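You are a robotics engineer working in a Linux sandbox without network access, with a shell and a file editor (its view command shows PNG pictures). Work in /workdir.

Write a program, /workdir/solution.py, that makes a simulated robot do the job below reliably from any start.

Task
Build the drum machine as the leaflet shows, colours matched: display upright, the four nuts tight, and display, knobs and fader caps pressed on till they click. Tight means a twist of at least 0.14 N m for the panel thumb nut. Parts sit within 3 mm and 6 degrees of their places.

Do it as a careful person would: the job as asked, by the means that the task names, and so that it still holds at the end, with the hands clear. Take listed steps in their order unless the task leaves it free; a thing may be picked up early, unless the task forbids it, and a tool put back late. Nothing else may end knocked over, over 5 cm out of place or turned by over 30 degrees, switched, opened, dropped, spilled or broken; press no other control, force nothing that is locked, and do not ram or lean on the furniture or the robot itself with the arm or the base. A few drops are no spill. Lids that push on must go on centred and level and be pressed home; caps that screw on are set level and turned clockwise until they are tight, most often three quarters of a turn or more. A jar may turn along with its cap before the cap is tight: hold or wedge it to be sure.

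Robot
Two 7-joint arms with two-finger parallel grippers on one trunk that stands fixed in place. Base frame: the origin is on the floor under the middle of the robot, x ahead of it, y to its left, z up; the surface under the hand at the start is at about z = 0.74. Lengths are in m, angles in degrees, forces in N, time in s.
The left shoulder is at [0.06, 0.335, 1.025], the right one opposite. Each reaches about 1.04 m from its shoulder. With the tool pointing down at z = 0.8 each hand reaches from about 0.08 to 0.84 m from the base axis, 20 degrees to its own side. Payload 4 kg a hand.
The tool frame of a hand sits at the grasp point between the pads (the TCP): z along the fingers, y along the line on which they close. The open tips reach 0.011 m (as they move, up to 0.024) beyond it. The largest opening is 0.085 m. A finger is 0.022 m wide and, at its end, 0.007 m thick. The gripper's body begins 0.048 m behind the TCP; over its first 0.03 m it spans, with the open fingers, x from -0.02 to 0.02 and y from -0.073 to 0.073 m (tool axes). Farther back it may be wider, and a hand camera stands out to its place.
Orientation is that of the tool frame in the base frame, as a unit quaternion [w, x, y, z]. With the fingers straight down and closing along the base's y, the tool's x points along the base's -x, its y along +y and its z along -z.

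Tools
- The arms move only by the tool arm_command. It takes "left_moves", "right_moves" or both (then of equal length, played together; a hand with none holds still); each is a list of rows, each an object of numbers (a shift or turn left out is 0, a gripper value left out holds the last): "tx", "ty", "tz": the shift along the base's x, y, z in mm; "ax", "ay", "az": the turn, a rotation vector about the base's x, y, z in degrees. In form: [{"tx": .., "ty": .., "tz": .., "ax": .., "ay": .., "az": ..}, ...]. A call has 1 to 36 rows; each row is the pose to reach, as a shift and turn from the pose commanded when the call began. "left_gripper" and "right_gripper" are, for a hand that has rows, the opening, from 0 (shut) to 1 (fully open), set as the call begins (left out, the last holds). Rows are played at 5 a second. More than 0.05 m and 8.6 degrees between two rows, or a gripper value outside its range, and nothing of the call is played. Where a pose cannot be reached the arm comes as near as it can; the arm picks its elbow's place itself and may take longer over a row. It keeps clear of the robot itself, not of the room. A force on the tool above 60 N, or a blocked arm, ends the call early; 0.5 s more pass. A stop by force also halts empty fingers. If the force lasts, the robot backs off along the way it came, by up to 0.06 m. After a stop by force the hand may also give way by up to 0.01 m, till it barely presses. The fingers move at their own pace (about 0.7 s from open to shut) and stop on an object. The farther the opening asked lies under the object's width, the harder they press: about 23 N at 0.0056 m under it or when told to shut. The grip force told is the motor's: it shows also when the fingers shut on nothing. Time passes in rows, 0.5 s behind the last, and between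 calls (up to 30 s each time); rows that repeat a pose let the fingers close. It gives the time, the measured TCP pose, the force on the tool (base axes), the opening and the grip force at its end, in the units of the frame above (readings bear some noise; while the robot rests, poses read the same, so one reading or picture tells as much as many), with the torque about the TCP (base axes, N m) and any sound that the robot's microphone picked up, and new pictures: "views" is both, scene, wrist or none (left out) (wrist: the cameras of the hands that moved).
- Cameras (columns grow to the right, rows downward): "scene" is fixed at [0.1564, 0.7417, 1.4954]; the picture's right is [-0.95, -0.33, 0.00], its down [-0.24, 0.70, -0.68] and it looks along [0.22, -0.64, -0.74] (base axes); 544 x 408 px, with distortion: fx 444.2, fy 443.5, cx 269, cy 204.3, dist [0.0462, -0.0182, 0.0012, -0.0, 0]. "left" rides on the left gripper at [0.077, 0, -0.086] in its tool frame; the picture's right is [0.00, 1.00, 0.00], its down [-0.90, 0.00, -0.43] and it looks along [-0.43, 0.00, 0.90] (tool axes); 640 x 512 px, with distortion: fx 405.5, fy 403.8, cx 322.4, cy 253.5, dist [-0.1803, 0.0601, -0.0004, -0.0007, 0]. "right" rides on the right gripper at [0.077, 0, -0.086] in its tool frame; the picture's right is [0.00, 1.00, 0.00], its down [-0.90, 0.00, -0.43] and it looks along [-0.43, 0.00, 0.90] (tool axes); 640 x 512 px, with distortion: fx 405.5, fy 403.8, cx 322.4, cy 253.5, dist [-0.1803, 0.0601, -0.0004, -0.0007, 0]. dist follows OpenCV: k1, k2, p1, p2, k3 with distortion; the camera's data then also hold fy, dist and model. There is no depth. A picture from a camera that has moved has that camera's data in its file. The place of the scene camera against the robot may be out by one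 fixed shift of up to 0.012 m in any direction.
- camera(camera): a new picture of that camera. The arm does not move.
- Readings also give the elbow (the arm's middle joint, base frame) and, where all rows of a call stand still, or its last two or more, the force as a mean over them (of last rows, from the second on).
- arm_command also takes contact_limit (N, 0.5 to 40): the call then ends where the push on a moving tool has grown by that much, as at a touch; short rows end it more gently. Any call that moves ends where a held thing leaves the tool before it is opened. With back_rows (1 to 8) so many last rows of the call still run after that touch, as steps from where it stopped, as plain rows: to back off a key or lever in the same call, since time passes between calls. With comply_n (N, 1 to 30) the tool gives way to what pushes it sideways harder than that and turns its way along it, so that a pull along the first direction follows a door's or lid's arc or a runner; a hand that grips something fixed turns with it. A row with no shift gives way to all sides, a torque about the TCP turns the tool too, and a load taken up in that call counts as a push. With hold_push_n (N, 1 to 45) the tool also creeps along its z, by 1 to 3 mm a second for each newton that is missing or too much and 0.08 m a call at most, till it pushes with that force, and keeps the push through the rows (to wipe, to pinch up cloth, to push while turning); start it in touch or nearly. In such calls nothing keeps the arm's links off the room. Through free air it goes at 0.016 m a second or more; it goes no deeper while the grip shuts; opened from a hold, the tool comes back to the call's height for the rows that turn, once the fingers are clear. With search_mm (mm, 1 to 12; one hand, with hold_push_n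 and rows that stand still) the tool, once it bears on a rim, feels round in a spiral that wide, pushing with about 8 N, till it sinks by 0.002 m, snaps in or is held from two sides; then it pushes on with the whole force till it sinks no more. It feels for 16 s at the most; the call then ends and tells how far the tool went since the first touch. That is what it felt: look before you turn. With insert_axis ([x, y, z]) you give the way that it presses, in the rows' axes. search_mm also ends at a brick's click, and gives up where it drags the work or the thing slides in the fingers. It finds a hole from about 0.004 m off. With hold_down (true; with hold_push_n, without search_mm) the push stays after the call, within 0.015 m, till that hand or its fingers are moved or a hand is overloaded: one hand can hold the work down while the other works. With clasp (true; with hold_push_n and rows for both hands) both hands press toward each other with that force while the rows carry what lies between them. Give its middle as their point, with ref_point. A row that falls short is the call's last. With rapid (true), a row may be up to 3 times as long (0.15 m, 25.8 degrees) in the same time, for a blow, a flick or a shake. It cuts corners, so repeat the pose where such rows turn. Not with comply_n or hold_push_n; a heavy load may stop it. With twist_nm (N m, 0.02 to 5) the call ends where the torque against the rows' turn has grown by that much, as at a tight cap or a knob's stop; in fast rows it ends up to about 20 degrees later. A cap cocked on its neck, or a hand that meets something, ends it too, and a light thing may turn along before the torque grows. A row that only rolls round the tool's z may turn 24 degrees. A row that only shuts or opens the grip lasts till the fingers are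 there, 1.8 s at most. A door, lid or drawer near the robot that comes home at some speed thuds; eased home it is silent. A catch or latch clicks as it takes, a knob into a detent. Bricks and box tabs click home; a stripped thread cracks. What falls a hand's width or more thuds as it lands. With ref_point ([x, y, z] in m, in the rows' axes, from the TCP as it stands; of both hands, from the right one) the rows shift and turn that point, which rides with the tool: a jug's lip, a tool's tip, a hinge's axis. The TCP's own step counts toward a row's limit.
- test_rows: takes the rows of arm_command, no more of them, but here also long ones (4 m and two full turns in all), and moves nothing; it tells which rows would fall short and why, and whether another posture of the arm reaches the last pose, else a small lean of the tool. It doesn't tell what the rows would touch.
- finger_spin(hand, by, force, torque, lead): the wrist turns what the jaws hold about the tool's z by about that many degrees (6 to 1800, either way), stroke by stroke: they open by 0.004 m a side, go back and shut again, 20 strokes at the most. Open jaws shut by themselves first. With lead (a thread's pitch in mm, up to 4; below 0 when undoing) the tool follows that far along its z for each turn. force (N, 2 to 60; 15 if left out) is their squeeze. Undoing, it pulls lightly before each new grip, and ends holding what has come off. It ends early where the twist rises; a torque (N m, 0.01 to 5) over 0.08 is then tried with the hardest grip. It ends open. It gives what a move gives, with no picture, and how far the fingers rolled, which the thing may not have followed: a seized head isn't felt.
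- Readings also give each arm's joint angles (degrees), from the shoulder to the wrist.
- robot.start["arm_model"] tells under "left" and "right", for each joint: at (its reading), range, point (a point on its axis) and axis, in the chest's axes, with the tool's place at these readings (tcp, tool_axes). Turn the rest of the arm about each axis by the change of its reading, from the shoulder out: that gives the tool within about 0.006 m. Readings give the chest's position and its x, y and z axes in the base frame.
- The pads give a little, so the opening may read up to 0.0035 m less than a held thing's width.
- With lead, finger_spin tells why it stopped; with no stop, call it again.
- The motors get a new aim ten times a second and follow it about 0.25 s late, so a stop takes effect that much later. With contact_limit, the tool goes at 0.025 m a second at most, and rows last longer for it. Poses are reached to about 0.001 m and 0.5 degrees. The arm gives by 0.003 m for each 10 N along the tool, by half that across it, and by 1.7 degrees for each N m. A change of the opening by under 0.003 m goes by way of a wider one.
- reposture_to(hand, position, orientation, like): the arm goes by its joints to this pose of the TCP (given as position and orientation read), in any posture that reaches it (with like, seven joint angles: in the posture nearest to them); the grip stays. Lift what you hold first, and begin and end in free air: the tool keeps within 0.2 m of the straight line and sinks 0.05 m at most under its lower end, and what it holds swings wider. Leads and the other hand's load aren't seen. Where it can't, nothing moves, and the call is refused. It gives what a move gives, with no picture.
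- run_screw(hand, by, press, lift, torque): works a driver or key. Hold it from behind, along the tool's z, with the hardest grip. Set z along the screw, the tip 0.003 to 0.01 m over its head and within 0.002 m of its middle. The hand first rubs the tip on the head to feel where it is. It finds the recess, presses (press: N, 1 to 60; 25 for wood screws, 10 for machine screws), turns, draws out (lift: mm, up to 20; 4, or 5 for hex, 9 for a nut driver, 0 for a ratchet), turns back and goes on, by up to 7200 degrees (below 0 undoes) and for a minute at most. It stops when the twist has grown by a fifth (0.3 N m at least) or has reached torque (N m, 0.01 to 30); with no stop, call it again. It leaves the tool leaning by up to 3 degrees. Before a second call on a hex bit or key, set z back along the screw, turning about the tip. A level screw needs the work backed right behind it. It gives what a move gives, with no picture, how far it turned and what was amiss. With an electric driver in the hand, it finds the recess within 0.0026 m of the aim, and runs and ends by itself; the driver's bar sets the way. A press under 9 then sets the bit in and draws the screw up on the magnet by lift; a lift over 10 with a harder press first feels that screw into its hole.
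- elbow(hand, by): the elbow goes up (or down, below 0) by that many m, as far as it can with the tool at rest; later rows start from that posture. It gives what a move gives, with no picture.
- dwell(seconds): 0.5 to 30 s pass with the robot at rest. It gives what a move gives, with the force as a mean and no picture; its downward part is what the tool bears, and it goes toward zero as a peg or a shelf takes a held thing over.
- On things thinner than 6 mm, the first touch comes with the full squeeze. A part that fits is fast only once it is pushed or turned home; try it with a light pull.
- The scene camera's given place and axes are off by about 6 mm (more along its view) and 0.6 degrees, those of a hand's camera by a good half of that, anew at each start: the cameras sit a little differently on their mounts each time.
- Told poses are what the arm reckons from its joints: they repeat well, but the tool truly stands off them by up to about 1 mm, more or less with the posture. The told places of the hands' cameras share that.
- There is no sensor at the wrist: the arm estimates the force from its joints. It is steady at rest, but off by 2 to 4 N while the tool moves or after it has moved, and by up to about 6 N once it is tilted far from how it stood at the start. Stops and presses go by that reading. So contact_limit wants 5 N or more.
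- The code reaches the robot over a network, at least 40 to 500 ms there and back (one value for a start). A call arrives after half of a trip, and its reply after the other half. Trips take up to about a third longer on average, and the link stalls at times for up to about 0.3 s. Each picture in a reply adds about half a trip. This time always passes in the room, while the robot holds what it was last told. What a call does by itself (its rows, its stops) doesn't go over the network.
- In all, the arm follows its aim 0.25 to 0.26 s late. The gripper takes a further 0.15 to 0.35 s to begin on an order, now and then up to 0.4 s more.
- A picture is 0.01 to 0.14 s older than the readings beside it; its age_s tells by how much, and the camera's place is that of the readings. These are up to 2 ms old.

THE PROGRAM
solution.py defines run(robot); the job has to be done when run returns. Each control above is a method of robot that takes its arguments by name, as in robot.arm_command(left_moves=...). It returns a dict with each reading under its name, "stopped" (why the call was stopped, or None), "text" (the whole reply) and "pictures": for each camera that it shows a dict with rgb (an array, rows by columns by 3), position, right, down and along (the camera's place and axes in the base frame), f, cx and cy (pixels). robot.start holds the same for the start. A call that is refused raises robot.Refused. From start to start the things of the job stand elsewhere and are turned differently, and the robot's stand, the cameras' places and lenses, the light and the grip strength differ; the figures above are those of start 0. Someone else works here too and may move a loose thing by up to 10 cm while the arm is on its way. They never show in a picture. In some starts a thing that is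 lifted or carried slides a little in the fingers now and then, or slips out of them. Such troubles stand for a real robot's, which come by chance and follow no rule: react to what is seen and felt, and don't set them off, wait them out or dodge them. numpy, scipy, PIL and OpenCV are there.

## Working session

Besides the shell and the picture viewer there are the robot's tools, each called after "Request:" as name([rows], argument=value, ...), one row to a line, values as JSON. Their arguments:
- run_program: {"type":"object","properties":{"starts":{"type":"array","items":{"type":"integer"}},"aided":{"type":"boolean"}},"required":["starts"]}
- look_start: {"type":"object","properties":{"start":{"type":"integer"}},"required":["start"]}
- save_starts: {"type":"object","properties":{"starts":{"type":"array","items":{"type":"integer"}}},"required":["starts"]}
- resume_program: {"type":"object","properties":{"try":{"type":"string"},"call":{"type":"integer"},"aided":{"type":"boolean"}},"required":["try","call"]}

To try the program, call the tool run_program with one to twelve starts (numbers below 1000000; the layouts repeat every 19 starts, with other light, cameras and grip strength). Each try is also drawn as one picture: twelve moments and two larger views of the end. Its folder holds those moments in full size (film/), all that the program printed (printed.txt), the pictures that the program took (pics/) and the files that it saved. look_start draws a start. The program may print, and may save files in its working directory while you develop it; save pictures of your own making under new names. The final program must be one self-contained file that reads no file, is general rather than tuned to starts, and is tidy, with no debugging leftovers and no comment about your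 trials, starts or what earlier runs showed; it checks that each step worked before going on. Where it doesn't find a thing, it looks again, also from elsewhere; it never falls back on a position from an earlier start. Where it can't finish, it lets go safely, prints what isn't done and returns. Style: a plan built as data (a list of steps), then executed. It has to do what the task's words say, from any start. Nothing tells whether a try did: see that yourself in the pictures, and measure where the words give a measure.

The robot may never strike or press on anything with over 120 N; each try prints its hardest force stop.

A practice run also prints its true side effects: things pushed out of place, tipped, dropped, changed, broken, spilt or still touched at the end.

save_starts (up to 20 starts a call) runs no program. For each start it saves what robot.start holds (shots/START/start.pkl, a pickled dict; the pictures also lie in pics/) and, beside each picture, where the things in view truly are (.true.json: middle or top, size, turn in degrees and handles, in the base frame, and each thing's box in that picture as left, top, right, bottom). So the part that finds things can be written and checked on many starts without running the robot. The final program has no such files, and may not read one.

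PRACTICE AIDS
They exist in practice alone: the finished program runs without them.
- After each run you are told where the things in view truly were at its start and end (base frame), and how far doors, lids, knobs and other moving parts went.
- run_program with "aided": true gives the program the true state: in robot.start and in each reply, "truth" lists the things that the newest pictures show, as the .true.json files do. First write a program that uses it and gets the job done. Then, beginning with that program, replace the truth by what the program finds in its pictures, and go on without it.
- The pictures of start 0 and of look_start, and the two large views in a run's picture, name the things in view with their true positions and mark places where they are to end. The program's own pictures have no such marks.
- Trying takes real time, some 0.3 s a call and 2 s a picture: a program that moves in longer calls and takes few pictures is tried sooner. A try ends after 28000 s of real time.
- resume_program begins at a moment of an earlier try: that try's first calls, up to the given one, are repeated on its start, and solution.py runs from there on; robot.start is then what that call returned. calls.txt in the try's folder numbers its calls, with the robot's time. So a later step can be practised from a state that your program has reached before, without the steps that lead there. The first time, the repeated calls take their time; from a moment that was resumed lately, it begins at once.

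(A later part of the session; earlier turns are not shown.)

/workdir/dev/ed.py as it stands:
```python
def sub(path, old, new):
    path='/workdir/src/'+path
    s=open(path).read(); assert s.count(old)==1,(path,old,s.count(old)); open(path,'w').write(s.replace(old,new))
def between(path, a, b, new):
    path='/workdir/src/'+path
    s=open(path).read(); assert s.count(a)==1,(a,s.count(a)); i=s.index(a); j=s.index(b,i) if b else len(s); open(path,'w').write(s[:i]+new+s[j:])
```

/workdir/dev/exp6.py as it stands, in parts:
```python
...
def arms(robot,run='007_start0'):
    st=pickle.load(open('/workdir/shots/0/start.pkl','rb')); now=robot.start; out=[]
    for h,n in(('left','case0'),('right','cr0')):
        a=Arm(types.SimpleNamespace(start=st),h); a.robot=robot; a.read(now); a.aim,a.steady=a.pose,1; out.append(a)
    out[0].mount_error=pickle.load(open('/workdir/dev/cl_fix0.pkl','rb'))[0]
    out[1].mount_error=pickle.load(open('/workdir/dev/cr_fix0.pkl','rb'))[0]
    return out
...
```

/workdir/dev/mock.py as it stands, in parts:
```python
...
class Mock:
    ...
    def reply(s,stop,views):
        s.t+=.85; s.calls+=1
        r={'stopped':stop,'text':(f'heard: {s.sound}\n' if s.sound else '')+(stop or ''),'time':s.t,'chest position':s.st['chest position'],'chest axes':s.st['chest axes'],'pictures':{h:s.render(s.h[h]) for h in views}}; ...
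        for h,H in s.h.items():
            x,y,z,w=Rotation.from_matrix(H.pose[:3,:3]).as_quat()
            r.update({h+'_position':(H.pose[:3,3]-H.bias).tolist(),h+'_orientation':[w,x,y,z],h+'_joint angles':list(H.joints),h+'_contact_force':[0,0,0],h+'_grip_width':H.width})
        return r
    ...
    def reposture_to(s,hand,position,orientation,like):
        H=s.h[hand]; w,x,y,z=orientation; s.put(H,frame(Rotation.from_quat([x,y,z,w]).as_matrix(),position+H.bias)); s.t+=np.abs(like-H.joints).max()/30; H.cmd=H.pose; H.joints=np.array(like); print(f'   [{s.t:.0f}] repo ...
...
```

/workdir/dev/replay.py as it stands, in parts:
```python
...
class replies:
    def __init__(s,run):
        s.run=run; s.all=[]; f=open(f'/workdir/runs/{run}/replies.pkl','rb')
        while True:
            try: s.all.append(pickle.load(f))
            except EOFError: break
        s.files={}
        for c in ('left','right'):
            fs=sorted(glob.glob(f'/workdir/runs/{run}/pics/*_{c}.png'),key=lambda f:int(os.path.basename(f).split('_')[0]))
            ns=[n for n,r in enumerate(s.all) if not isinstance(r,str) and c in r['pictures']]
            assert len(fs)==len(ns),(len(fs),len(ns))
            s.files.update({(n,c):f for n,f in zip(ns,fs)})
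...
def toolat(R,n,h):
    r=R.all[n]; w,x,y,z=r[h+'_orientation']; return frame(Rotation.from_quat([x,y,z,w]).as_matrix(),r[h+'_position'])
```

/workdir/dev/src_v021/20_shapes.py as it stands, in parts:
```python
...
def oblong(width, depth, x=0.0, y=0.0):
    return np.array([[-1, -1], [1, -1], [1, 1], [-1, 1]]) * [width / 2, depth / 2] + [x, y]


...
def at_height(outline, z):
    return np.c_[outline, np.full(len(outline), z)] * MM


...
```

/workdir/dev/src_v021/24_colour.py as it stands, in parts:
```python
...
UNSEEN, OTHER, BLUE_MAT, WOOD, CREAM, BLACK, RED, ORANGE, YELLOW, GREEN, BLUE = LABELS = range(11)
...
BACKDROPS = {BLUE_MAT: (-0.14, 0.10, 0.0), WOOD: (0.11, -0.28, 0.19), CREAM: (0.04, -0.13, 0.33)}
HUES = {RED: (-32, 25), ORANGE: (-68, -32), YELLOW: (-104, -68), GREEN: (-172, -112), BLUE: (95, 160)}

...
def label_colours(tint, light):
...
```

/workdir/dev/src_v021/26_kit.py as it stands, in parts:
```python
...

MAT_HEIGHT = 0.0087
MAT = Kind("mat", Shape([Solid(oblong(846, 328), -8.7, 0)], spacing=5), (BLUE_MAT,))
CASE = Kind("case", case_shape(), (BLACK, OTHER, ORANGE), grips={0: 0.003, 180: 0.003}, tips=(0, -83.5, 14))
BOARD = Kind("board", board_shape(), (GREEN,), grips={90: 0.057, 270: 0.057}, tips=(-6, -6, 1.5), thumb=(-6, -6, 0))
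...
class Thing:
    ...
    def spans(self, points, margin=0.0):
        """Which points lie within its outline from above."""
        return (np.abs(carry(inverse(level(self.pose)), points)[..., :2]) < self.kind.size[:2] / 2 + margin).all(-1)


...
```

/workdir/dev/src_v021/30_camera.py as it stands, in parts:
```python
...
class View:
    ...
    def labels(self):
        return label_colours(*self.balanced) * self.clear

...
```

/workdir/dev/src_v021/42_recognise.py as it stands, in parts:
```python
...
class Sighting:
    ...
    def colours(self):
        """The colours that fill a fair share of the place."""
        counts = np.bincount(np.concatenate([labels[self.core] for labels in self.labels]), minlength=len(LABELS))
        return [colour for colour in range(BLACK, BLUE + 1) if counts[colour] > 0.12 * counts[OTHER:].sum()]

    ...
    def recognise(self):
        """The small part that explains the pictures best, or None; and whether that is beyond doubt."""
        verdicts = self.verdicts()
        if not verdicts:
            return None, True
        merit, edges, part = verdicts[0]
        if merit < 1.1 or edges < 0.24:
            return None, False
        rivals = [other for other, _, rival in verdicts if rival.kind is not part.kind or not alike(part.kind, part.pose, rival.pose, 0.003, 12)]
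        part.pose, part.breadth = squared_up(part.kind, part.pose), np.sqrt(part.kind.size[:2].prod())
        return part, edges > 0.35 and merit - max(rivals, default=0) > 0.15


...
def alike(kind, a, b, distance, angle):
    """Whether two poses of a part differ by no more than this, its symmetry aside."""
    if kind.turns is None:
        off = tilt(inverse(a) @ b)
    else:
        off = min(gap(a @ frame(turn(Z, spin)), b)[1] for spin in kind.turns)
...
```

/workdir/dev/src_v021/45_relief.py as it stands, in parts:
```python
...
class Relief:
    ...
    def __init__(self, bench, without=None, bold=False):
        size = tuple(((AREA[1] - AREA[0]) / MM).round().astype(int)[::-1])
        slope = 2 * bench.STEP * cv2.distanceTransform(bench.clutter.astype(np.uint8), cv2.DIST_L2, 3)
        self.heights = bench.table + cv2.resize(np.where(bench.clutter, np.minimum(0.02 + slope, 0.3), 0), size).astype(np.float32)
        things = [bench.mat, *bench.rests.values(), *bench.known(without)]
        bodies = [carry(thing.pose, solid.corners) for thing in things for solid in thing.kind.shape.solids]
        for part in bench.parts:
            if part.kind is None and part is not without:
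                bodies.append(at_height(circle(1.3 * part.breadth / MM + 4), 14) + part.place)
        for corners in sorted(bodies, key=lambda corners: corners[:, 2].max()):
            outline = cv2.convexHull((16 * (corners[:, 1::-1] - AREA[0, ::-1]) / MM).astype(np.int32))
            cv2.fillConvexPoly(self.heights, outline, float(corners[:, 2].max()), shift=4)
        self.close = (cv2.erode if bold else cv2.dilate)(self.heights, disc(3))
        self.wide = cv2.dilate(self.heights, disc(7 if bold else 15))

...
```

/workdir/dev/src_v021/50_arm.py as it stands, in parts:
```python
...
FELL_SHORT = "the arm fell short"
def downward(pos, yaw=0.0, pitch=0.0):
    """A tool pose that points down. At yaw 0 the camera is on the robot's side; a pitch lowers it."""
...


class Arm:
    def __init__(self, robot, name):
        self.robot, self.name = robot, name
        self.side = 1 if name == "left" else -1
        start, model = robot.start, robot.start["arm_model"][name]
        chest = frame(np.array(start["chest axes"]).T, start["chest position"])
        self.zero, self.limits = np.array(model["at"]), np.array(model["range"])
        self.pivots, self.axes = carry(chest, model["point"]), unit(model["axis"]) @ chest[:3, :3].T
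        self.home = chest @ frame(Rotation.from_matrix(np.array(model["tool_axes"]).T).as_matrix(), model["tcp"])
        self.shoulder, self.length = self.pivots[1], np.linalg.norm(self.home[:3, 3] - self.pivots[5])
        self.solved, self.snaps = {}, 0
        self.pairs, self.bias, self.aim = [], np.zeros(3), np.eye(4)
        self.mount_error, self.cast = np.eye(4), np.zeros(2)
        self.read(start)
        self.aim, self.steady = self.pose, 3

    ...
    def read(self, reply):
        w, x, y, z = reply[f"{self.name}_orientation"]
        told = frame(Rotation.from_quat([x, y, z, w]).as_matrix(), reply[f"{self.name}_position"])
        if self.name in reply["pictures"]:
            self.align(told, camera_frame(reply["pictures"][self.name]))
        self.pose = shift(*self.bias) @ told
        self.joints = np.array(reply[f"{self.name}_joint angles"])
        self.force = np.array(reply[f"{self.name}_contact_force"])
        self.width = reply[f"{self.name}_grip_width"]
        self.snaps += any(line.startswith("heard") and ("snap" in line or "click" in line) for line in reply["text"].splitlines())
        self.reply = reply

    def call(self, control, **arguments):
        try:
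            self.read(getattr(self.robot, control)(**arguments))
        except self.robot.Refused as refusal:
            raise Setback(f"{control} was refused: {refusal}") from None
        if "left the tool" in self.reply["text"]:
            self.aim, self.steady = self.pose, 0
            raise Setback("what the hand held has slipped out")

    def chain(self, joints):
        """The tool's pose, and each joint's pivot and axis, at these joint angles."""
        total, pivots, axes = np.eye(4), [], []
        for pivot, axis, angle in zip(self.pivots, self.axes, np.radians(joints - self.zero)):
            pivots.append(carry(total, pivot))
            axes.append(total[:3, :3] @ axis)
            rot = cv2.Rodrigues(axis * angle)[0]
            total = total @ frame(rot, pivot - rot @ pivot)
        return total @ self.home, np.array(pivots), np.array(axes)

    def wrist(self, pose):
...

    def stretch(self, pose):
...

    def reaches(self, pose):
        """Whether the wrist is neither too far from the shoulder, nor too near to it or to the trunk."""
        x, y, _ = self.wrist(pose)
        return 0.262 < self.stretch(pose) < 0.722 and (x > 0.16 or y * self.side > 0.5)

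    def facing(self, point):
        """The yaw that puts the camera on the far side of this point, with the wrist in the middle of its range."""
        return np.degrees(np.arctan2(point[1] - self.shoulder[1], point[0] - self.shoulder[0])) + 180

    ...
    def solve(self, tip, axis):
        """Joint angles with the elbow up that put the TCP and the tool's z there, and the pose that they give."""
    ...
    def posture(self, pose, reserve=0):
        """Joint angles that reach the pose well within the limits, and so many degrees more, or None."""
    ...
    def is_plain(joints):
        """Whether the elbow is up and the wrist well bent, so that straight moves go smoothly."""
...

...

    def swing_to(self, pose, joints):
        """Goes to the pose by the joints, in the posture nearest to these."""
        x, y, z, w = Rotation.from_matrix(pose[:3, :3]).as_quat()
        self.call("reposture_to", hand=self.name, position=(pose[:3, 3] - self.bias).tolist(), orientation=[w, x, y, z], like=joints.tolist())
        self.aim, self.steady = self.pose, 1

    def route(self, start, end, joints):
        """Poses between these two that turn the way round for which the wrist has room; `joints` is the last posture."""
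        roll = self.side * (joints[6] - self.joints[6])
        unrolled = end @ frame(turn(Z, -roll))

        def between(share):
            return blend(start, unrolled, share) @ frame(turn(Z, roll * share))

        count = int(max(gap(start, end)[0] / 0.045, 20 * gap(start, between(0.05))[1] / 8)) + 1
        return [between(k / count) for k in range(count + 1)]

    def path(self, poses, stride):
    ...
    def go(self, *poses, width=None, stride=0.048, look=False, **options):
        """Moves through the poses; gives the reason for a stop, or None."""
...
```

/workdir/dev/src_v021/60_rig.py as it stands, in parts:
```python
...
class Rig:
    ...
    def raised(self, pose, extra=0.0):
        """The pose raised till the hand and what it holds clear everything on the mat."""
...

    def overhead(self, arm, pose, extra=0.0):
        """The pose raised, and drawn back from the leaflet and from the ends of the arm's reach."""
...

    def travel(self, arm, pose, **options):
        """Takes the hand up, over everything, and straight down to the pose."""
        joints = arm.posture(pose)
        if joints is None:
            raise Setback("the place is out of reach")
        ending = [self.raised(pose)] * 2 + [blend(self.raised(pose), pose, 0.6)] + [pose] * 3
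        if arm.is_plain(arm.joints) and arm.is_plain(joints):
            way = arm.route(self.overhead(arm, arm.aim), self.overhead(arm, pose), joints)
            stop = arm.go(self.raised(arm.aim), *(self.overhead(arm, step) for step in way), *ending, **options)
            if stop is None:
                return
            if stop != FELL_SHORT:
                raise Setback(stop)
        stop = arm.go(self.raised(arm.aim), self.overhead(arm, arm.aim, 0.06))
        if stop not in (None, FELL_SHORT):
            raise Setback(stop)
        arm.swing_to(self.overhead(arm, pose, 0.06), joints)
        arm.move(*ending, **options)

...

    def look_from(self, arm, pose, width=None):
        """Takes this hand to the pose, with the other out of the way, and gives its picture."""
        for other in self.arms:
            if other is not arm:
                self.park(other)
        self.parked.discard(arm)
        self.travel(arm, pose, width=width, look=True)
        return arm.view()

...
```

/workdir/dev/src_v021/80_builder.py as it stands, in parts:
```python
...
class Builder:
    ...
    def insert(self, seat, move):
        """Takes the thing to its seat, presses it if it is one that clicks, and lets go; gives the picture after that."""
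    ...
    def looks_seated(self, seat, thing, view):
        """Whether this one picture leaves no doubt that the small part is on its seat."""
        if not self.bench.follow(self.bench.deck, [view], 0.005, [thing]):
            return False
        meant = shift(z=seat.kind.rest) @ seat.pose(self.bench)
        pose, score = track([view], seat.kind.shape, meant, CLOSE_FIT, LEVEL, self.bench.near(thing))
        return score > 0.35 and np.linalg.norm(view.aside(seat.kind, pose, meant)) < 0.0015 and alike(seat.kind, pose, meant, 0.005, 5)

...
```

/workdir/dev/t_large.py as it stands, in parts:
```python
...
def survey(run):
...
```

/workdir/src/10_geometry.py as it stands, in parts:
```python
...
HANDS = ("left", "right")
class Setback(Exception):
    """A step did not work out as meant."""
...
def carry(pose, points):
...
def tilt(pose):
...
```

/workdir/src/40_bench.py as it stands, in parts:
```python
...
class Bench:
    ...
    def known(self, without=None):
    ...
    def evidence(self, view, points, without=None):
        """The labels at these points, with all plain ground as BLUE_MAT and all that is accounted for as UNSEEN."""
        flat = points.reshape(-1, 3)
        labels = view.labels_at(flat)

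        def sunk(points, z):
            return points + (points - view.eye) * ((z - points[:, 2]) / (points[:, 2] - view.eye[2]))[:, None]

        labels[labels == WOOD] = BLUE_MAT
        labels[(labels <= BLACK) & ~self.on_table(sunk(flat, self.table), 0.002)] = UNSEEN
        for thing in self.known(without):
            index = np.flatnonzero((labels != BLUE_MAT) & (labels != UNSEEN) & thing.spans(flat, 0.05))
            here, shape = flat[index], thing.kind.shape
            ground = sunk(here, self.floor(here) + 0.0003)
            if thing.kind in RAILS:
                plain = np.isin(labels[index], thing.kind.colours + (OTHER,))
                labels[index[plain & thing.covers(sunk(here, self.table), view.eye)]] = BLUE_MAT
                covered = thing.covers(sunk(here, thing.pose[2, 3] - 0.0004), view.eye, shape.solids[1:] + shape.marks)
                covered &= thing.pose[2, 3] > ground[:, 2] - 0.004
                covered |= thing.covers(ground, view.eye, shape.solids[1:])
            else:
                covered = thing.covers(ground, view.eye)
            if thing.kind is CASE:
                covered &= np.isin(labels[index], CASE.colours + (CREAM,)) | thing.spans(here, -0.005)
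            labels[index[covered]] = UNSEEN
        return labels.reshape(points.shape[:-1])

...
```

```bash
cd /workdir/dev; cat > t_trunk.py <<'E'
from replay import *
rows=[]
for run in sorted(os.listdir('/workdir/runs')):
    if not os.path.exists(f'/workdir/runs/{run}/replies.pkl'): continue
    R=replies(run); arms={h:Arm(types.SimpleNamespace(start=R[0]),h) for h in HANDS}; last={}
    for n,r in enumerate(R.all):
        if isinstance(r,str): continue
        for h in HANDS:
            j=np.array(r[h+'_joint angles'])
            if h in last and np.abs(last[h]-j).max()<3: continue
            last[h]=j; a=arms[h]; T=toolat(R,n,h); q=a.solve(T[:3,3],T[:3,2]); s=a.side
            e=np.array(r[h+'_elbow'])*[1,s,1]; w=a.wrist(T)*[1,s,1]
            me=a.chain(q[0])[1][3]*[1,s,1] if q else np.zeros(3)
            rows.append((run,n,h,j,e,w,q[0] if q else np.zeros(7),me,T[:3,3]*[1,s,1],180-tilt(T)))
pickle.dump(rows,open('/tmp/trunk.pkl','wb'))
print(len(rows)); print(arms['left'].limits, arms['left'].pivots, arms['right'].pivots)
rows.sort(key=lambda r:r[5][1])
for r in rows[:14]+sorted(rows,key=lambda r:r[4][1])[:14]: print(r[0],r[1],r[2][0],np.round(r[3]).astype(int).tolist(),'elb',np.round(r[4],2).tolist(),'wr',np.round(r[5],2).tolist(),'mine',np.round(r[6][:6]).astype(int).tolist(),np.round(r[7],2).tolist(),'tcp',np.round(r[8],2).tolist(),round(r[9]))
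E
python3 t_trunk.py
```

```text
2293
[[-175.  175.]
 [-126.  126.]
 [-175.  175.]
 [   2.  145.]
 [-175.  175.]
 [-117.  117.]
 [-175.  175.]] [[0.059868   0.329924   0.8964    ]
 [0.06066588 0.33522432 1.0248    ]
 [0.12336708 0.3322494  1.2257    ]
 [0.18177292 0.31767276 1.4274    ]
 [0.35012008 0.19984008 1.3916    ]
 [0.437243   0.14257492 1.373     ]
 [0.43714308 0.14237488 1.2055    ]] [[ 0.060132   -0.330076    0.8964    ]
 [ 0.05783396 -0.33497692  1.0248    ]
 [ 0.1536548  -0.3870386   1.2048    ]
 [ 0.24927136 -0.42840036  1.3877    ]
 [ 0.40672032 -0.30073736  1.3389    ]
 [ 0.48809528 -0.2381048   1.3127    ]
 [ 0.48809524 -0.2380048   1.1453    ]]
021_start22 133 r [75, 74, -3, 38, 30, 104, 16] elb [0.17, -0.06, 1.14] wr [0.23, -0.35, 1.03] mine [73, 74, -11, 38, 36, 106] [0.18, -0.06, 1.14] tcp [0.32, -0.15, 0.81] 45
021_start22 132 r [75, 66, -3, 39, 31, 111, 20] elb [0.16, -0.04, 1.2] wr [0.22, -0.34, 1.12] mine [73, 66, -12, 38, 37, 113] [0.18, -0.04, 1.2] tcp [0.32, -0.14, 0.9] 44
021_start34 97 r [96, 70, 61, 48, -43, 76, -3] elb [0.03, -0.06, 1.16] wr [0.2, -0.32, 1.12] mine [73, 62, -13, 47, 28, 72] [0.17, -0.02, 1.22] tcp [0.28, -0.32, 0.83] 15
020_start8 101 r [75, 63, -9, 49, 36, 69, 8] elb [0.16, -0.03, 1.22] wr [0.2, -0.32, 1.1] mine [74, 63, -11, 49, 38, 69] [0.17, -0.03, 1.21] tcp [0.33, -0.32, 0.82] 25
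021_start34 98 r [95, 74, 60, 50, -46, 71, 0] elb [0.03, -0.07, 1.14] wr [0.22, -0.32, 1.07] mine [72, 66, -13, 49, 28, 66] [0.18, -0.03, 1.2] tcp [0.29, -0.32, 0.78] 14
020_start8 102 r [73, 67, -9, 49, 37, 64, 9] elb [0.18, -0.04, 1.19] wr [0.22, -0.32, 1.06] mine [72, 67, -11, 49, 39, 64] [0.18, -0.04, 1.19] tcp [0.35, -0.32, 0.78] 25
021_start34 95 r [81, 70, 42, 39, -39, 81, 74] elb [0.13, -0.06, 1.17] wr [0.3, -0.32, 1.11] mine [66, 68, -15, 37, 14, 76] [0.23, -0.02, 1.19] tcp [0.3, -0.32, 0.8] 0
021_start34 96 r [84, 73, 60, 39, -56, 86, -41] elb [0.11, -0.07, 1.14] wr [0.3, -0.32, 1.11] mine [66, 67, -15, 37, 14, 76] [0.23, -0.02, 1.19] tcp [0.3, -0.32, 0.8] 0
021_start27 162 r [81, 55, 10, 61, 19, 63, 9] elb [0.12, -0.01, 1.27] wr [0.2, -0.28, 1.13] mine [72, 56, -12, 60, 38, 68] [0.17, 0.0, 1.26] tcp [0.33, -0.27, 0.85] 25
021_start36 574 l [74, 64, -1, 61, 31, 90, -145] elb [0.17, -0.03, 1.21] wr [0.23, -0.28, 1.03] mine [69, 65, -12, 61, 39, 93] [0.2, -0.02, 1.2] tcp [0.34, -0.09, 0.81] 45
021_start36 494 l [70, 63, 17, 45, -16, 74, 68] elb [0.19, -0.02, 1.21] wr [0.35, -0.28, 1.12] mine [60, 64, -15, 44, 14, 73] [0.26, 0.01, 1.21] tcp [0.35, -0.28, 0.81] 0
021_start36 496 l [76, 64, 37, 45, -34, 78, -40] elb [0.16, -0.04, 1.2] wr [0.35, -0.28, 1.14] mine [60, 63, -15, 44, 13, 74] [0.25, 0.01, 1.22] tcp [0.35, -0.28, 0.83] 0
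021_start36 497 l [77, 68, 38, 48, -37, 73, -38] elb [0.16, -0.05, 1.18] wr [0.35, -0.28, 1.09] mine [59, 66, -15, 47, 14, 68] [0.26, 0.0, 1.2] tcp [0.35, -0.28, 0.78] 0
021_start36 495 l [77, 65, 39, 47, -36, 77, -44] elb [0.15, -0.04, 1.2] wr [0.35, -0.27, 1.12] mine [59, 63, -15, 45, 14, 72] [0.26, 0.01, 1.22] tcp [0.35, -0.28, 0.81] 0
021_start34 98 r [95, 74, 60, 50, -46, 71, 0] elb [0.03, -0.07, 1.14] wr [0.22, -0.32, 1.07] mine [72, 66, -13, 49, 28, 66] [0.18, -0.03, 1.2] tcp [0.29, -0.32, 0.78] 14
021_start34 96 r [84, 73, 60, 39, -56, 86, -41] elb [0.11, -0.07, 1.14] wr [0.3, -0.32, 1.11] mine [66, 67, -15, 37, 14, 76] [0.23, -0.02, 1.19] tcp [0.3, -0.32, 0.8] 0
021_start34 97 r [96, 70, 61, 48, -43, 76, -3] elb [0.03, -0.06, 1.16] wr [0.2, -0.32, 1.12] mine [73, 62, -13, 47, 28, 72] [0.17, -0.02, 1.22] tcp [0.28, -0.32, 0.83] 15
021_start22 181 r [92, 69, 51, 72, -8, 76, 67] elb [0.06, -0.06, 1.17] wr [0.28, -0.23, 1.03] mine [63, 61, -12, 70, 42, 87] [0.23, 0.0, 1.23] tcp [0.39, -0.04, 0.81] 45
021_start22 262 l [85, 69, 34, 76, 12, 71, -129] elb [0.1, -0.06, 1.17] wr [0.28, -0.21, 0.96] mine [62, 66, -10, 75, 47, 85] [0.24, -0.01, 1.2] tcp [0.4, 0.01, 0.77] 52
021_start22 178 r [91, 68, 51, 77, -7, 70, 69] elb [0.06, -0.06, 1.18] wr [0.3, -0.2, 1.02] mine [60, 59, -11, 76, 44, 83] [0.24, 0.02, 1.24] tcp [0.41, -0.01, 0.8] 45
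021_start34 110 r [88, 68, 87, 108, -69, 81, 1] elb [0.09, -0.06, 1.18] wr [0.38, 0.03, 1.12] mine [33, 37, -15, 105, 14, 40] [0.27, 0.2, 1.36] tcp [0.38, 0.03, 0.81] 0
021_start22 264 l [87, 68, 34, 70, 11, 79, -128] elb [0.09, -0.06, 1.18] wr [0.26, -0.24, 0.99] mine [65, 65, -11, 69, 45, 92] [0.22, -0.01, 1.2] tcp [0.38, -0.03, 0.8] 52
021_start22 133 r [75, 74, -3, 38, 30, 104, 16] elb [0.17, -0.06, 1.14] wr [0.23, -0.35, 1.03] mine [73, 74, -11, 38, 36, 106] [0.18, -0.06, 1.14] tcp [0.32, -0.15, 0.81] 45
021_start34 95 r [81, 70, 42, 39, -39, 81, 74] elb [0.13, -0.06, 1.17] wr [0.3, -0.32, 1.11] mine [66, 68, -15, 37, 14, 76] [0.23, -0.02, 1.19] tcp [0.3, -0.32, 0.8] 0
021_start34 256 l [79, 70, 81, 88, -70, 82, -140] elb [0.15, -0.06, 1.16] wr [0.46, -0.02, 1.11] mine [33, 46, -14, 86, 14, 49] [0.32, 0.17, 1.32] tcp [0.46, -0.02, 0.8] 0
021_start22 147 r [85, 67, 80, 93, -67, 80, -100] elb [0.1, -0.06, 1.18] wr [0.41, -0.04, 1.13] mine [37, 43, -15, 91, 14, 48] [0.29, 0.16, 1.33] tcp [0.41, -0.04, 0.82] 0
021_start34 399 l [91, 66, 77, 91, -65, 78, -12] elb [0.07, -0.06, 1.19] wr [0.37, -0.09, 1.12] mine [44, 44, -15, 89, 14, 49] [0.27, 0.13, 1.33] tcp [0.37, -0.09, 0.81] 0
021_start22 149 r [84, 67, 72, 93, -64, 72, -59] elb [0.11, -0.05, 1.19] wr [0.41, -0.05, 1.08] mine [39, 48, -14, 91, 17, 45] [0.3, 0.14, 1.31] tcp [0.41, -0.04, 0.77] 2
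```

```bash
cd /workdir/dev; cat > /tmp/t.py <<'E'
import sys; sys.path.insert(0,'/workdir/dev')
from replay import *
for run,n in (('021_start27',162),('021_start27',163),('020_start8',101),('021_start34',97),('021_start22',132),('021_start36',574)):
    r=replies(run).all[n]
    print(run,n,[(h,np.round(r[h+'_position'],3).tolist(),r[h+'_elbow'],np.round(r[h+'_joint angles']).tolist()) for h in HANDS])
    if run=='021_start27': print('   ',[l for l in r['text'].split('\n') if not l.startswith(('left','right','chest','time','picture'))])
# parked postures over all runs
for run in sorted(os.listdir('/workdir/runs')):
    if not os.path.exists(f'/workdir/runs/{run}/replies.pkl'): continue
    R=replies(run); seen=set()
    for r in R.all:
        if isinstance(r,str): continue
        for h,s in zip(HANDS,(1,-1)):
            if abs(r[h+'_position'][1]*s-.58)<.01 and abs(r[h+'_position'][0]-.3)<.01: seen.add((h[0],)+tuple((np.round(np.array(r[h+'_elbow'])*[1,s,1]*100)).astype(int).tolist()))
    print(run,sorted(seen))
E
python3 /tmp/t.py
```

```text
021_start27 162 [('left', [0.3, 0.579, 1.03], [0.2031, 0.29, 1.4191], [20.0, 20.0, 88.0, 104.0, -20.0, 76.0, 28.0]), ('right', [0.326, 0.27, 0.852], [0.1168, 0.0101, 1.2661], [81.0, 55.0, 10.0, 61.0, 19.0, 63.0, 9.0])]
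    []
021_start27 163 [('left', [0.3, 0.579, 1.03], [0.2039, 0.2901, 1.419], [20.0, 20.0, 88.0, 104.0, -20.0, 76.0, 28.0]), ('right', [0.326, 0.27, 0.852], [0.1171, 0.0101, 1.267], [81.0, 55.0, 10.0, 61.0, 19.0, 62.0, 9.0])]
    []
020_start8 101 [('left', [0.3, 0.58, 1.03], [0.0711, 0.3922, 1.441], [-74.0, 9.0, -32.0, 101.0, 5.0, 71.0, -4.0]), ('right', [0.328, 0.317, 0.822], [0.163, 0.0312, 1.2152], [75.0, 63.0, -9.0, 49.0, 36.0, 69.0, 8.0])]
021_start34 97 [('left', [0.299, 0.58, 1.03], [0.1511, 0.3191, 1.4358], [13.0, 12.0, 72.0, 104.0, -12.0, 72.0, 17.0]), ('right', [0.28, 0.319, 0.825], [0.0269, 0.065, 1.165], [96.0, 70.0, 61.0, 48.0, -43.0, 76.0, -3.0])]
021_start22 132 [('left', [0.3, 0.58, 1.03], [0.1159, 0.3471, 1.4418], [-10.0, 7.0, 42.0, 104.0, -5.0, 71.0, 8.0]), ('right', [0.317, 0.143, 0.9], [0.1631, 0.0391, 1.198], [75.0, 66.0, -3.0, 39.0, 31.0, 111.0, 20.0])]
021_start36 574 [('left', [0.339, -0.093, 0.808], [0.17, -0.033, 1.2081], [74.0, 64.0, -1.0, 61.0, 31.0, 90.0, -145.0]), ('right', [0.299, -0.581, 1.03], [0.172, -0.3082, 1.43], [16.0, 15.0, 79.0, 104.0, -15.0, 74.0, 22.0])]
020_start0 [('l', 10, 36, 144), ('l', 11, 36, 144), ('l', 12, 35, 144), ('r', 6, 40, 144), ('r', 7, 39, 144), ('r', 8, 38, 144)]
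020_start10 [('l', 9, 37, 144), ('l', 10, 36, 144), ('l', 11, 35, 144), ('l', 11, 36, 144), ('l', 12, 34, 144), ('r', 6, 40, 144), ('r', 8, 38, 144), ('r', 11, 35, 144), ('r', 13, 33, 144), ('r', 14, 32, 144), ('r', 14, 33, 144), ('r', 18, 30, 143)]
020_start3 [('l', 3, 45, 143), ('l', 6, 40, 144), ('l', 11, 35, 144), ('r', 7, 40, 144), ('r', 8, 38, 144), ('r', 13, 34, 144)]
020_start8 [('l', 7, 39, 144), ('l', 10, 36, 144), ('l', 12, 34, 144), ('l', 20, 29, 142), ('r', 11, 35, 144), ('r', 13, 34, 144), ('r', 16, 31, 143)]
021_start22 [('l', 3, 44, 143), ('l', 10, 36, 144), ('l', 11, 35, 144), ('l', 12, 34, 144), ('l', 12, 35, 144), ('r', 7, 39, 144), ('r', 7, 40, 144), ('r', 10, 36, 144), ('r', 12, 35, 144), ('r', 18, 30, 143), ('r', 19, 30, 142), ('r', 20, 29, 142), ('r', 20, 30, 142), ('r', 22, 28, 141), ('r', 27, 27, 138), ('r', 28, 27, 138)]
021_start27 [('l', 9, 37, 144), ('l', 12, 34, 144), ('l', 13, 34, 144), ('l', 20, 29, 142), ('l', 25, 27, 140), ('r', 11, 35, 144), ('r', 12, 34, 144), ('r', 15, 32, 144), ('r', 16, 31, 143), ('r', 17, 31, 143), ('r', 19, 30, 142), ('r', 20, 29, 142), ('r', 21, 29, 142)]
021_start34 [('l', 3, 45, 143), ('l', 11, 35, 144), ('l', 12, 35, 144), ('l', 15, 32, 144), ('l', 16, 31, 143), ('l', 29, 27, 137), ('r', 7, 39, 144), ('r', 8, 38, 144), ('r', 11, 35, 144), ('r', 12, 34, 144), ('r', 15, 32, 144), ('r', 25, 27, 139), ('r', 26, 27, 139)]
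021_start36 [('l', 4, 44, 143), ('l', 6, 41, 144), ('l', 7, 39, 144), ('l', 8, 38, 144), ('l', 9, 37, 144), ('l', 10, 37, 144), ('l', 11, 35, 144), ('l', 12, 35, 144), ('l', 13, 34, 144), ('l', 15, 32, 144), ('l', 18, 30, 143), ('l', 18, 31, 143), ('r', 8, 37, 144), ('r', 9, 36, 144), ('r', 9, 37, 144), ('r', 10, 36, 144), ('r', 10, 37, 144), ('r', 13, 34, 144), ('r', 17, 31, 143)]
```

```bash
cd /workdir/dev; cat > /tmp/t.py <<'E'
import sys; sys.path.insert(0,'/workdir/dev')
from t_large import *
for run in sorted(os.listdir('/workdir/runs')):
    if run[:3]<'018': continue
    V=survey(run); out=[]
    for h in HANDS:
        px=np.concatenate([v.rgb[v.labels==CREAM] for v in V if v.arm.name==h]); m=px.min(1)
        out.append((np.percentile(m,[50,90,99]).astype(int).tolist(),round((m>235).mean(),3)))
    print(run,out)
E
python3 /tmp/t.py; grep -c "left the tool" ../runs/02[01]*/log.txt; grep -h "SETBACK" ../runs/02[01]*/log.txt | sed 's/.*SETBACK//' | sort | uniq -c | sort -rn
```

```text
018_start1 [([120, 147, 161], np.float64(0.0)), ([146, 174, 191], np.float64(0.0))]
018_start3 [([142, 190, 255], np.float64(0.033)), ([171, 201, 228], np.float64(0.004))]
019_start0 [([145, 179, 206], np.float64(0.003)), ([156, 185, 213], np.float64(0.0))]
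019_start11 [([131, 162, 184], np.float64(0.0)), ([157, 178, 204], np.float64(0.0))]
019_start12 [([149, 169, 188], np.float64(0.0)), ([198, 230, 248], np.float64(0.067))]
019_start13 [([148, 184, 214], np.float64(0.001)), ([146, 165, 175], np.float64(0.0))]
019_start15 [([160, 192, 214], np.float64(0.0)), ([147, 187, 204], np.float64(0.0))]
019_start2 [([140, 184, 255], np.float64(0.032)), ([154, 197, 222], np.float64(0.0))]
019_start4 [([131, 165, 198], np.float64(0.0)), ([174, 209, 225], np.float64(0.002))]
019_start5 [([134, 176, 248], np.float64(0.016)), ([145, 184, 214], np.float64(0.0))]
019_start6 [([146, 184, 255], np.float64(0.03)), ([149, 193, 229], np.float64(0.007))]
019_start7 [([134, 167, 193], np.float64(0.0)), ([143, 171, 189], np.float64(0.0))]
019_start8 [([139, 180, 218], np.float64(0.001)), ([176, 234, 255], np.float64(0.089))]
019_start9 [([126, 163, 227], np.float64(0.007)), ([154, 195, 233], np.float64(0.008))]
020_start0 [([147, 182, 212], np.float64(0.002)), ([160, 189, 217], np.float64(0.0))]
020_start10 [([122, 151, 198], np.float64(0.0)), ([151, 194, 215], np.float64(0.0))]
020_start3 [([146, 210, 255], np.float64(0.036)), ([169, 212, 243], np.float64(0.016))]
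020_start8 [([135, 179, 226], np.float64(0.002)), ([177, 235, 255], np.float64(0.1))]
021_start22 [([175, 239, 255], np.float64(0.107)), ([186, 217, 232], np.float64(0.002))]
021_start27 [([120, 145, 173], np.float64(0.0)), ([147, 175, 189], np.float64(0.0))]
021_start34 [([148, 192, 227], np.float64(0.006)), ([168, 208, 233], np.float64(0.008))]
021_start36 [([138, 176, 190], np.float64(0.0)), ([174, 210, 231], np.float64(0.006))]
../runs/020_start0/log.txt:0
../runs/020_start10/log.txt:0
../runs/020_start3/log.txt:1
../runs/020_start8/log.txt:4
../runs/021_start22/log.txt:0
../runs/021_start27/log.txt:1
../runs/021_start34/log.txt:0
../runs/021_start36/log.txt:0
     21  arm_command was refused: row 11 steps farther than a row can; nothing moved
     12  there is no room for the fingers
     10  reposture_to was refused: it found no way there; nothing moved
      9  the grip did not take
      6  the panel is not where it was
      6  the panel is not in sight
      6  the arm fell short
      2  the pad has slipped in the fingers
      2  the nut does not get tight
      2  no nut of that colour is in sight
      1  what the hand held has slipped out
      1  the pad is not in its place
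      1  the pad has slid in the fingers
      1  the display is not where it was
      1  the display has slid in the fingers
      1  the case is still too far away
      1  the board is not in its place
      1  stopped in row 19 (left hand): the held thing left the tool; the commanded pose is now the measured one
      1  stopped in row 12 (right hand): the held thing left the tool; the commanded pose is now the measured one
```

```bash
cd /workdir/dev; python3 - <<'E'
from ed import *
# glare
sub('30_camera.py','''        return label_colours(*self.balanced) * self.clear''','''        return label_colours(*self.balanced) * (self.clear & (self.rgb.min(2) < GLARE))''')
sub('24_colour.py','''HUES = {''','''GLARE = 235
HUES = {''')
sub('42_recognise.py','''            return None, True
''','''            return None, not self.colours()
''')
sub('40_bench.py','''            if thing.kind is CASE:
                covered &= np.isin(labels[index], CASE.colours + (CREAM,)) | thing.spans(here, -0.005)''','''            if thing.kind is CASE:
                covered &= np.isin(labels[index], CASE.colours + (CREAM,)) | (thing.spans(here, -0.005) & (thing is self.deck))''')
sub('80_builder.py','alike(seat.kind, pose, meant, 0.005, 5)','alike(seat.kind, pose, meant, 0.008, 5)')
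# rim
sub('26_kit.py','''MAT_HEIGHT = 0.0087
''','''MAT_HEIGHT = 0.0087
MAT_RIM = oblong(852, 334)
''')
sub('45_relief.py','''        things = [bench.mat, *bench.rests.values(), *bench.known(without)]
        bodies = [carry(thing.pose, solid.corners) for thing in things for solid in thing.kind.shape.solids]
''','''        things = [*bench.rests.values(), *bench.known(without)]
        bodies = [carry(thing.pose, solid.corners) for thing in things for solid in thing.kind.shape.solids]
        bodies.append(carry(bench.mat.pose, at_height(MAT_RIM, 0)))
''')
# arms
sub('50_arm.py','''        self.solved, self.snaps = {}, 0
''','''        self.solved, self.snaps = {}, 0
        self.barred = []        # places that the wrist has not got to
''')
between('50_arm.py','    def reaches(self, pose):','    def facing(','''    def reaches(self, pose):
        """Whether the wrist is not too far from the shoulder, and keeps off it, off the trunk and off the other arm."""
        x, y, _ = wrist = self.wrist(pose)
        clear = (x > 0.16 or y * self.side > 0.5) and np.hypot(x - self.shoulder[0], y + self.shoulder[1]) > 0.14
        return clear and 0.262 < self.stretch(pose) < 0.722 and all(np.linalg.norm(wrist - other) > 0.06 for other in self.barred)

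''')
between('50_arm.py','    def swing_to(','    def route(','''    def swing_to(self, pose, joints):
        """Goes to the pose by the joints, in the posture nearest to these; gives the reason for a stop, or None."""
        x, y, z, w = Rotation.from_matrix(pose[:3, :3]).as_quat()
        try:
            self.take(self.robot.reposture_to(
                hand=self.name, position=(pose[:3, 3] - self.bias).tolist(), orientation=[w, x, y, z], like=joints.tolist()))
        except self.robot.Refused:
            return FELL_SHORT
        self.aim, self.steady = self.pose, 1
        return self.reply["stopped"]

''')
between('50_arm.py','    def call(self, control','    def chain(','''    def take(self, reply):
        self.read(reply)
        if "left the tool" in reply["text"]:
            self.aim, self.steady = self.pose, 0
            raise Setback("what the hand held has slipped out")

    def call(self, control, **arguments):
        try:
            self.take(getattr(self.robot, control)(**arguments))
        except self.robot.Refused as refusal:
            raise Setback(f"{control} was refused: {refusal}") from None

''')
between('60_rig.py','''        if arm.is_plain(arm.joints) and arm.is_plain(joints):''','    def look_from(','''        stop = FELL_SHORT
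        if arm.is_plain(arm.joints) and arm.is_plain(joints):
            way = arm.route(self.overhead(arm, arm.aim), self.overhead(arm, pose), joints)
            stop = arm.go(self.raised(arm.aim), *(self.overhead(arm, step) for step in way), *ending, **options)
        if stop == FELL_SHORT:
            stop = arm.go(self.raised(arm.aim), self.overhead(arm, arm.aim, 0.06))
            if stop in (None, FELL_SHORT):
                stop = arm.swing_to(self.overhead(arm, pose, 0.06), joints) or arm.go(*ending, **options)
        if stop == FELL_SHORT:
            arm.barred.append(arm.wrist(pose))
        if stop:
            raise Setback(stop)

    def park(self, arm):
        """Takes the hand to the arm's own side, with the elbow out of the other arm's way."""
        if arm not in self.parked:
            pose = downward((0.30, 0.58 * arm.side, self.bench.table + 0.29), 180 + 45 * arm.side)
            self.travel(arm, pose)
            if arm.joints[2] > 30:
                arm.swing_to(pose, arm.posture(pose))
            self.parked.add(arm)

''')
E
cat > /tmp/t.py <<'E'
import sys; sys.path.insert(0,'/workdir/dev')
from replay import *
R=replies('021_start27')
for h in HANDS:
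    a=Arm(types.SimpleNamespace(start=R[0]),h); pose=downward((0.30, 0.58 * a.side, .74 + 0.29), 180 + 45 * a.side); j=a.posture(pose); print(j.round(), a.chain(j)[1][3].round(3))
E
python3 /tmp/t.py; sed -n 200,260p ../runs/021_start22/log.txt | cut -c1-230
```

```text
[-57.   7. -12. 102.   2.  71.  -1.] [0.083 0.377 1.442]
[-57.   7. -12. 102.   2.  71.  -0.] [ 0.084 -0.377  1.442]
[1138 #333]     confirm>deck s0.72 [-0.1, 0.3, 0.2] hd-0.0 t0.0
[1143 #335]     grasped w0.0184
[1154 #339]     arm_comma left {'twist_nm': 0.2} [536.7, -101.8, 804.6] F [-4.0, 2.8, 1.4] w 0.0184 Tz -0.07 j7 116 []
[1167 #343]     arm_comma left {'twist_nm': 0.2} [537.9, -102.0, 804.8] F [0.0, 2.8, 1.6] w 0.0184 Tz -0.18 j7 115 []
[1180 #347]     arm_comma left {'twist_nm': 0.2} [537.8, -101.8, 804.4] F [0.2, 3.5, 0.7] w 0.0184 Tz -0.13 j7 115 []
[1193 #351]     arm_comma left {'twist_nm': 0.2} [537.7, -101.9, 804.4] F [-0.7, 3.8, 1.0] w 0.0184 Tz -0.18 j7 113 []
[1206 #355]     arm_comma left {'twist_nm': 0.2} [537.8, -102.0, 804.5] F [2.0, 1.7, 0.5] w 0.0184 Tz -0.13 j7 114 []
[1218 #359]     arm_comma left {'twist_nm': 0.2} [537.9, -102.1, 804.2] F [0.2, 3.1, 1.9] w 0.0184 Tz -0.25 j7 112 []
[1231 #363]     arm_comma left {'twist_nm': 0.2} [537.8, -102.0, 804.1] F [-0.4, 4.0, 0.6] w 0.0184 Tz -0.15 j7 115 []
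[1268 #365]     finger_sp left  [537.4, -102.4, 803.2] F [1.2, 1.7, 2.0] w 0.0284 ['fingers rolled: 233.0', 'strokes: 4', 'stopped: the twist at the wrist rose to the torque asked for']
[1272 #367] STEP fit the rear right nut
[1285 #370]     reposture right  [345.3, 168.1, 911.0] F [0.7, -1.2, -1.9] w 0.0852 []
[1291 #372]     seen 2v at [345, 168, 749]: 1.48 e0.27 yellow nut [342, 167, 747] t173 | 1.46 e0.55 yellow nut [342, 167, 743] t3
[1295 #373]     seen 3v at [345, 168, 749]: 1.51 e0.53 yellow nut [343, 167, 744] t3 | 1.43 e0.31 yellow nut [342, 167, 748] t177
[1295 #373]   plan yellow nut [343, 167, 744] t0: right seat cost1.6 w0.019/0.027 lean0
[1300 #374]     confirm s0.65 [-0.2, -0.1, -0.0] hd1.4 t0.0
[1304 #376]     grasped w0.0184
[1310 #378]     in hand [-0.8, 0.7, 0.7] hd-0.0 t0.0
[1310 #378]     confirm>deck s0.78 [0.1, -1.3, -2.4] hd0.4 t0.0
[1313 #379]     arm_comma right {'contact_limit': 9} [681.7, -114.8, 813.9] F [0.2, -1.1, -1.3] w 0.0184 ['stopped in row 10: touch']
[1315 #380]     arm_comma right {'contact_limit': 9} [682.0, -115.0, 814.1] F [0.3, -0.7, -0.9] w 0.0184 ['stopped in row 3: touch']
[1317 #381]     arm_comma right {'hold_push_n': 10} [681.2, -115.0, 807.9] F [-4.3, -1.0, 3.8] w 0.0184 []
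[1317 #381]     lowered True [-0.4, -0.7, 2.7] hd0.2 t0.2 F[-4.3, -1.0, 3.8]
[1321 #383]     looks_seated>deck s0.70 [-0.1, 0.3, 0.2] hd0.0 t0.0
[1321 #383]     looks_seated s0.64 [-2.9, -1.7, -4.8] hd2.1 t0.0
[1321 #383]     does not look seated
[1330 #385]     study>deck s0.69 [-0.7, -0.3, -0.8] hd-0.0 t0.0
[1330 #385]     seen 2v at [681, -114, 782]: 
[1349 #390]     seen 2v at [675, -137, 758]: 1.32 e0.31 yellow nut [677, -133, 759] t73 | 1.01 e0.76 yellow nut [675, -131, 755] t108
[1353 #391]     seen 3v at [675, -137, 758]: 
[1372 #396]     seen 2v at [493, -147, 758]: 1.72 e0.65 red knob [492, -146, 756] t1 | 1.32 e0.82 red knob [492, -146, 754] t179
[1378 #398]     seen 2v at [398, -253, 758]: 1.55 e0.48 green knob [397, -254, 756] t1 | 1.00 e0.54 green knob [397, -254, 754] t179
[1389 #400]     seen 2v at [370, -149, 755]: 1.68 e0.69  fader cap [370, -149, 754] t2 | 1.48 e0.72  fader cap [370, -149, 754] t178
[1397 #402]     seen 2v at [337, -8, 749]: 1.67 e0.62 blue knob [337, -7, 747] t1 | 1.22 e0.78 blue knob [337, -7, 745] t179
[1405 #404]     seen 2v at [462, -205, 758]: 1.73 e0.75  fader cap [461, -206, 754] t2 | 1.73 e0.75  fader cap [461, -206, 754] t2
[1413 #406]     seen 2v at [390, -305, 758]: 1.74 e0.76  fader cap [390, -305, 754] t2 | 1.74 e0.76  fader cap [390, -305, 754] t2
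[1448 #415]   case [618.7, 2.9, 746.5] hd-94.9 t0.0 stock 18: y18@475,47 r18@492,-146 g18@397,-254 k15@370,-149 b18@337,-7 k15@461,-206 k15@390,-305 y9@684,-137
[1467 #418]     seen 2v at [684, -137, 758]: 
[1515 #430]   case [618.6, 2.9, 746.2] hd-94.9 t0.0 stock 18: y18@475,47 r18@492,-146 g18@397,-254 k15@370,-149 b18@337,-7 k15@461,-206 k15@390,-305 y10@683,-137
[1532 #433]     seen 2v at [683, -137, 758]: 0.86 e0.63 yellow knob [675, -128, 752] t161 | 0.78 e0.66 yellow knob [674, -126, 747] t28
[1536 #434]     seen 3v at [683, -137, 758]: 0.72 e0.45 yellow knob [673, -127, 752] t33 | 0.64 e0.47 yellow knob [674, -128, 752] t161
[1536 #434] !! SETBACK no nut of that colour is in sight
[1573 #443]   case [618.7, 2.9, 746.4] hd-94.9 t0.0 stock 17: y18@475,47 r18@492,-146 g18@397,-254 k15@370,-149 b18@337,-7 k15@461,-206 k15@390,-305
[1611 #452]   case [620.0, 2.7, 748.9] hd-95.1 t0.0 stock 18: y18@475,47 r18@492,-146 g18@397,-254 k15@370,-149 b18@337,-7 k15@461,-206 k15@390,-305 y11@683,-137
[1625 #454]     seen 2v at [683, -137, 758]: 
[1637 #457] !! SETBACK no nut of that colour is in sight
[1673 #466]   case [618.8, 3.1, 746.3] hd-94.9 t0.0 stock 18: y18@475,47 r18@492,-146 g18@397,-254 k15@370,-149 b18@337,-7 k15@461,-206 k15@390,-305 y12@686,-141
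[1689 #469]     seen 2v at [686, -141, 758]: 
[1736 #481]   case [618.6, 3.5, 746.5] hd-94.9 t0.0 stock 18: y18@475,47 r18@492,-146 g18@397,-254 k15@370,-149 b18@337,-7 k15@461,-206 k15@390,-305 y10@682,-136
[1755 #484]     seen 2v at [682, -136, 758]: 
[1775 #489]     study>deck s0.64 [-0.6, -0.8, -1.5] hd0.1 t0.0
[1775 #489]     seen 2v at [678, -119, 785]: 1.49 e0.40 yellow knob [680, -112, 785] t169 | 1.40 e0.62 yellow nut [680, -113, 786] t3
[1780 #490]     study>deck s0.63 [-0.2, 0.1, 0.4] hd0.0 t0.0
[1780 #490]     seen 3v at [678, -119, 785]: 1.41 e0.57 yellow nut [680, -113, 786] t5 | 1.39 e0.58 yellow nut [680, -113, 786] t2
[1784 #491]     confirm>deck s0.76 [-0.1, 0.2, -0.1] hd0.0 t0.0
[1789 #493]     grasped w0.0196
[1800 #497]     arm_comma right {'twist_nm': 0.2} [681.6, -113.7, 801.8] F [-3.4, -5.1, -0.9] w 0.0196 Tz -0.04 j7 -114 []
[1815 #501]     arm_comma right {'twist_nm': 0.2} [681.6, -113.5, 801.8] F [1.1, -2.4, -0.2] w 0.0196 Tz 0.1 j7 -118 []
[1828 #505]     arm_comma right {'twist_nm': 0.2} [681.4, -113.6, 802.1] F [-1.5, -2.6, -1.2] w 0.0184 Tz 0.04 j7 -119 []
[1842 #509]     arm_comma right {'twist_nm': 0.2} [681.6, -114.0, 801.7] F [-2.6, -4.5, -1.2] w 0.0184 Tz 0.04 j7 -117 []
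[1855 #513]     arm_comma right {'twist_nm': 0.2} [681.5, -114.0, 802.0] F [-2.6, -4.1, -1.9] w 0.0184 Tz 0.0 j7 -124 []
```

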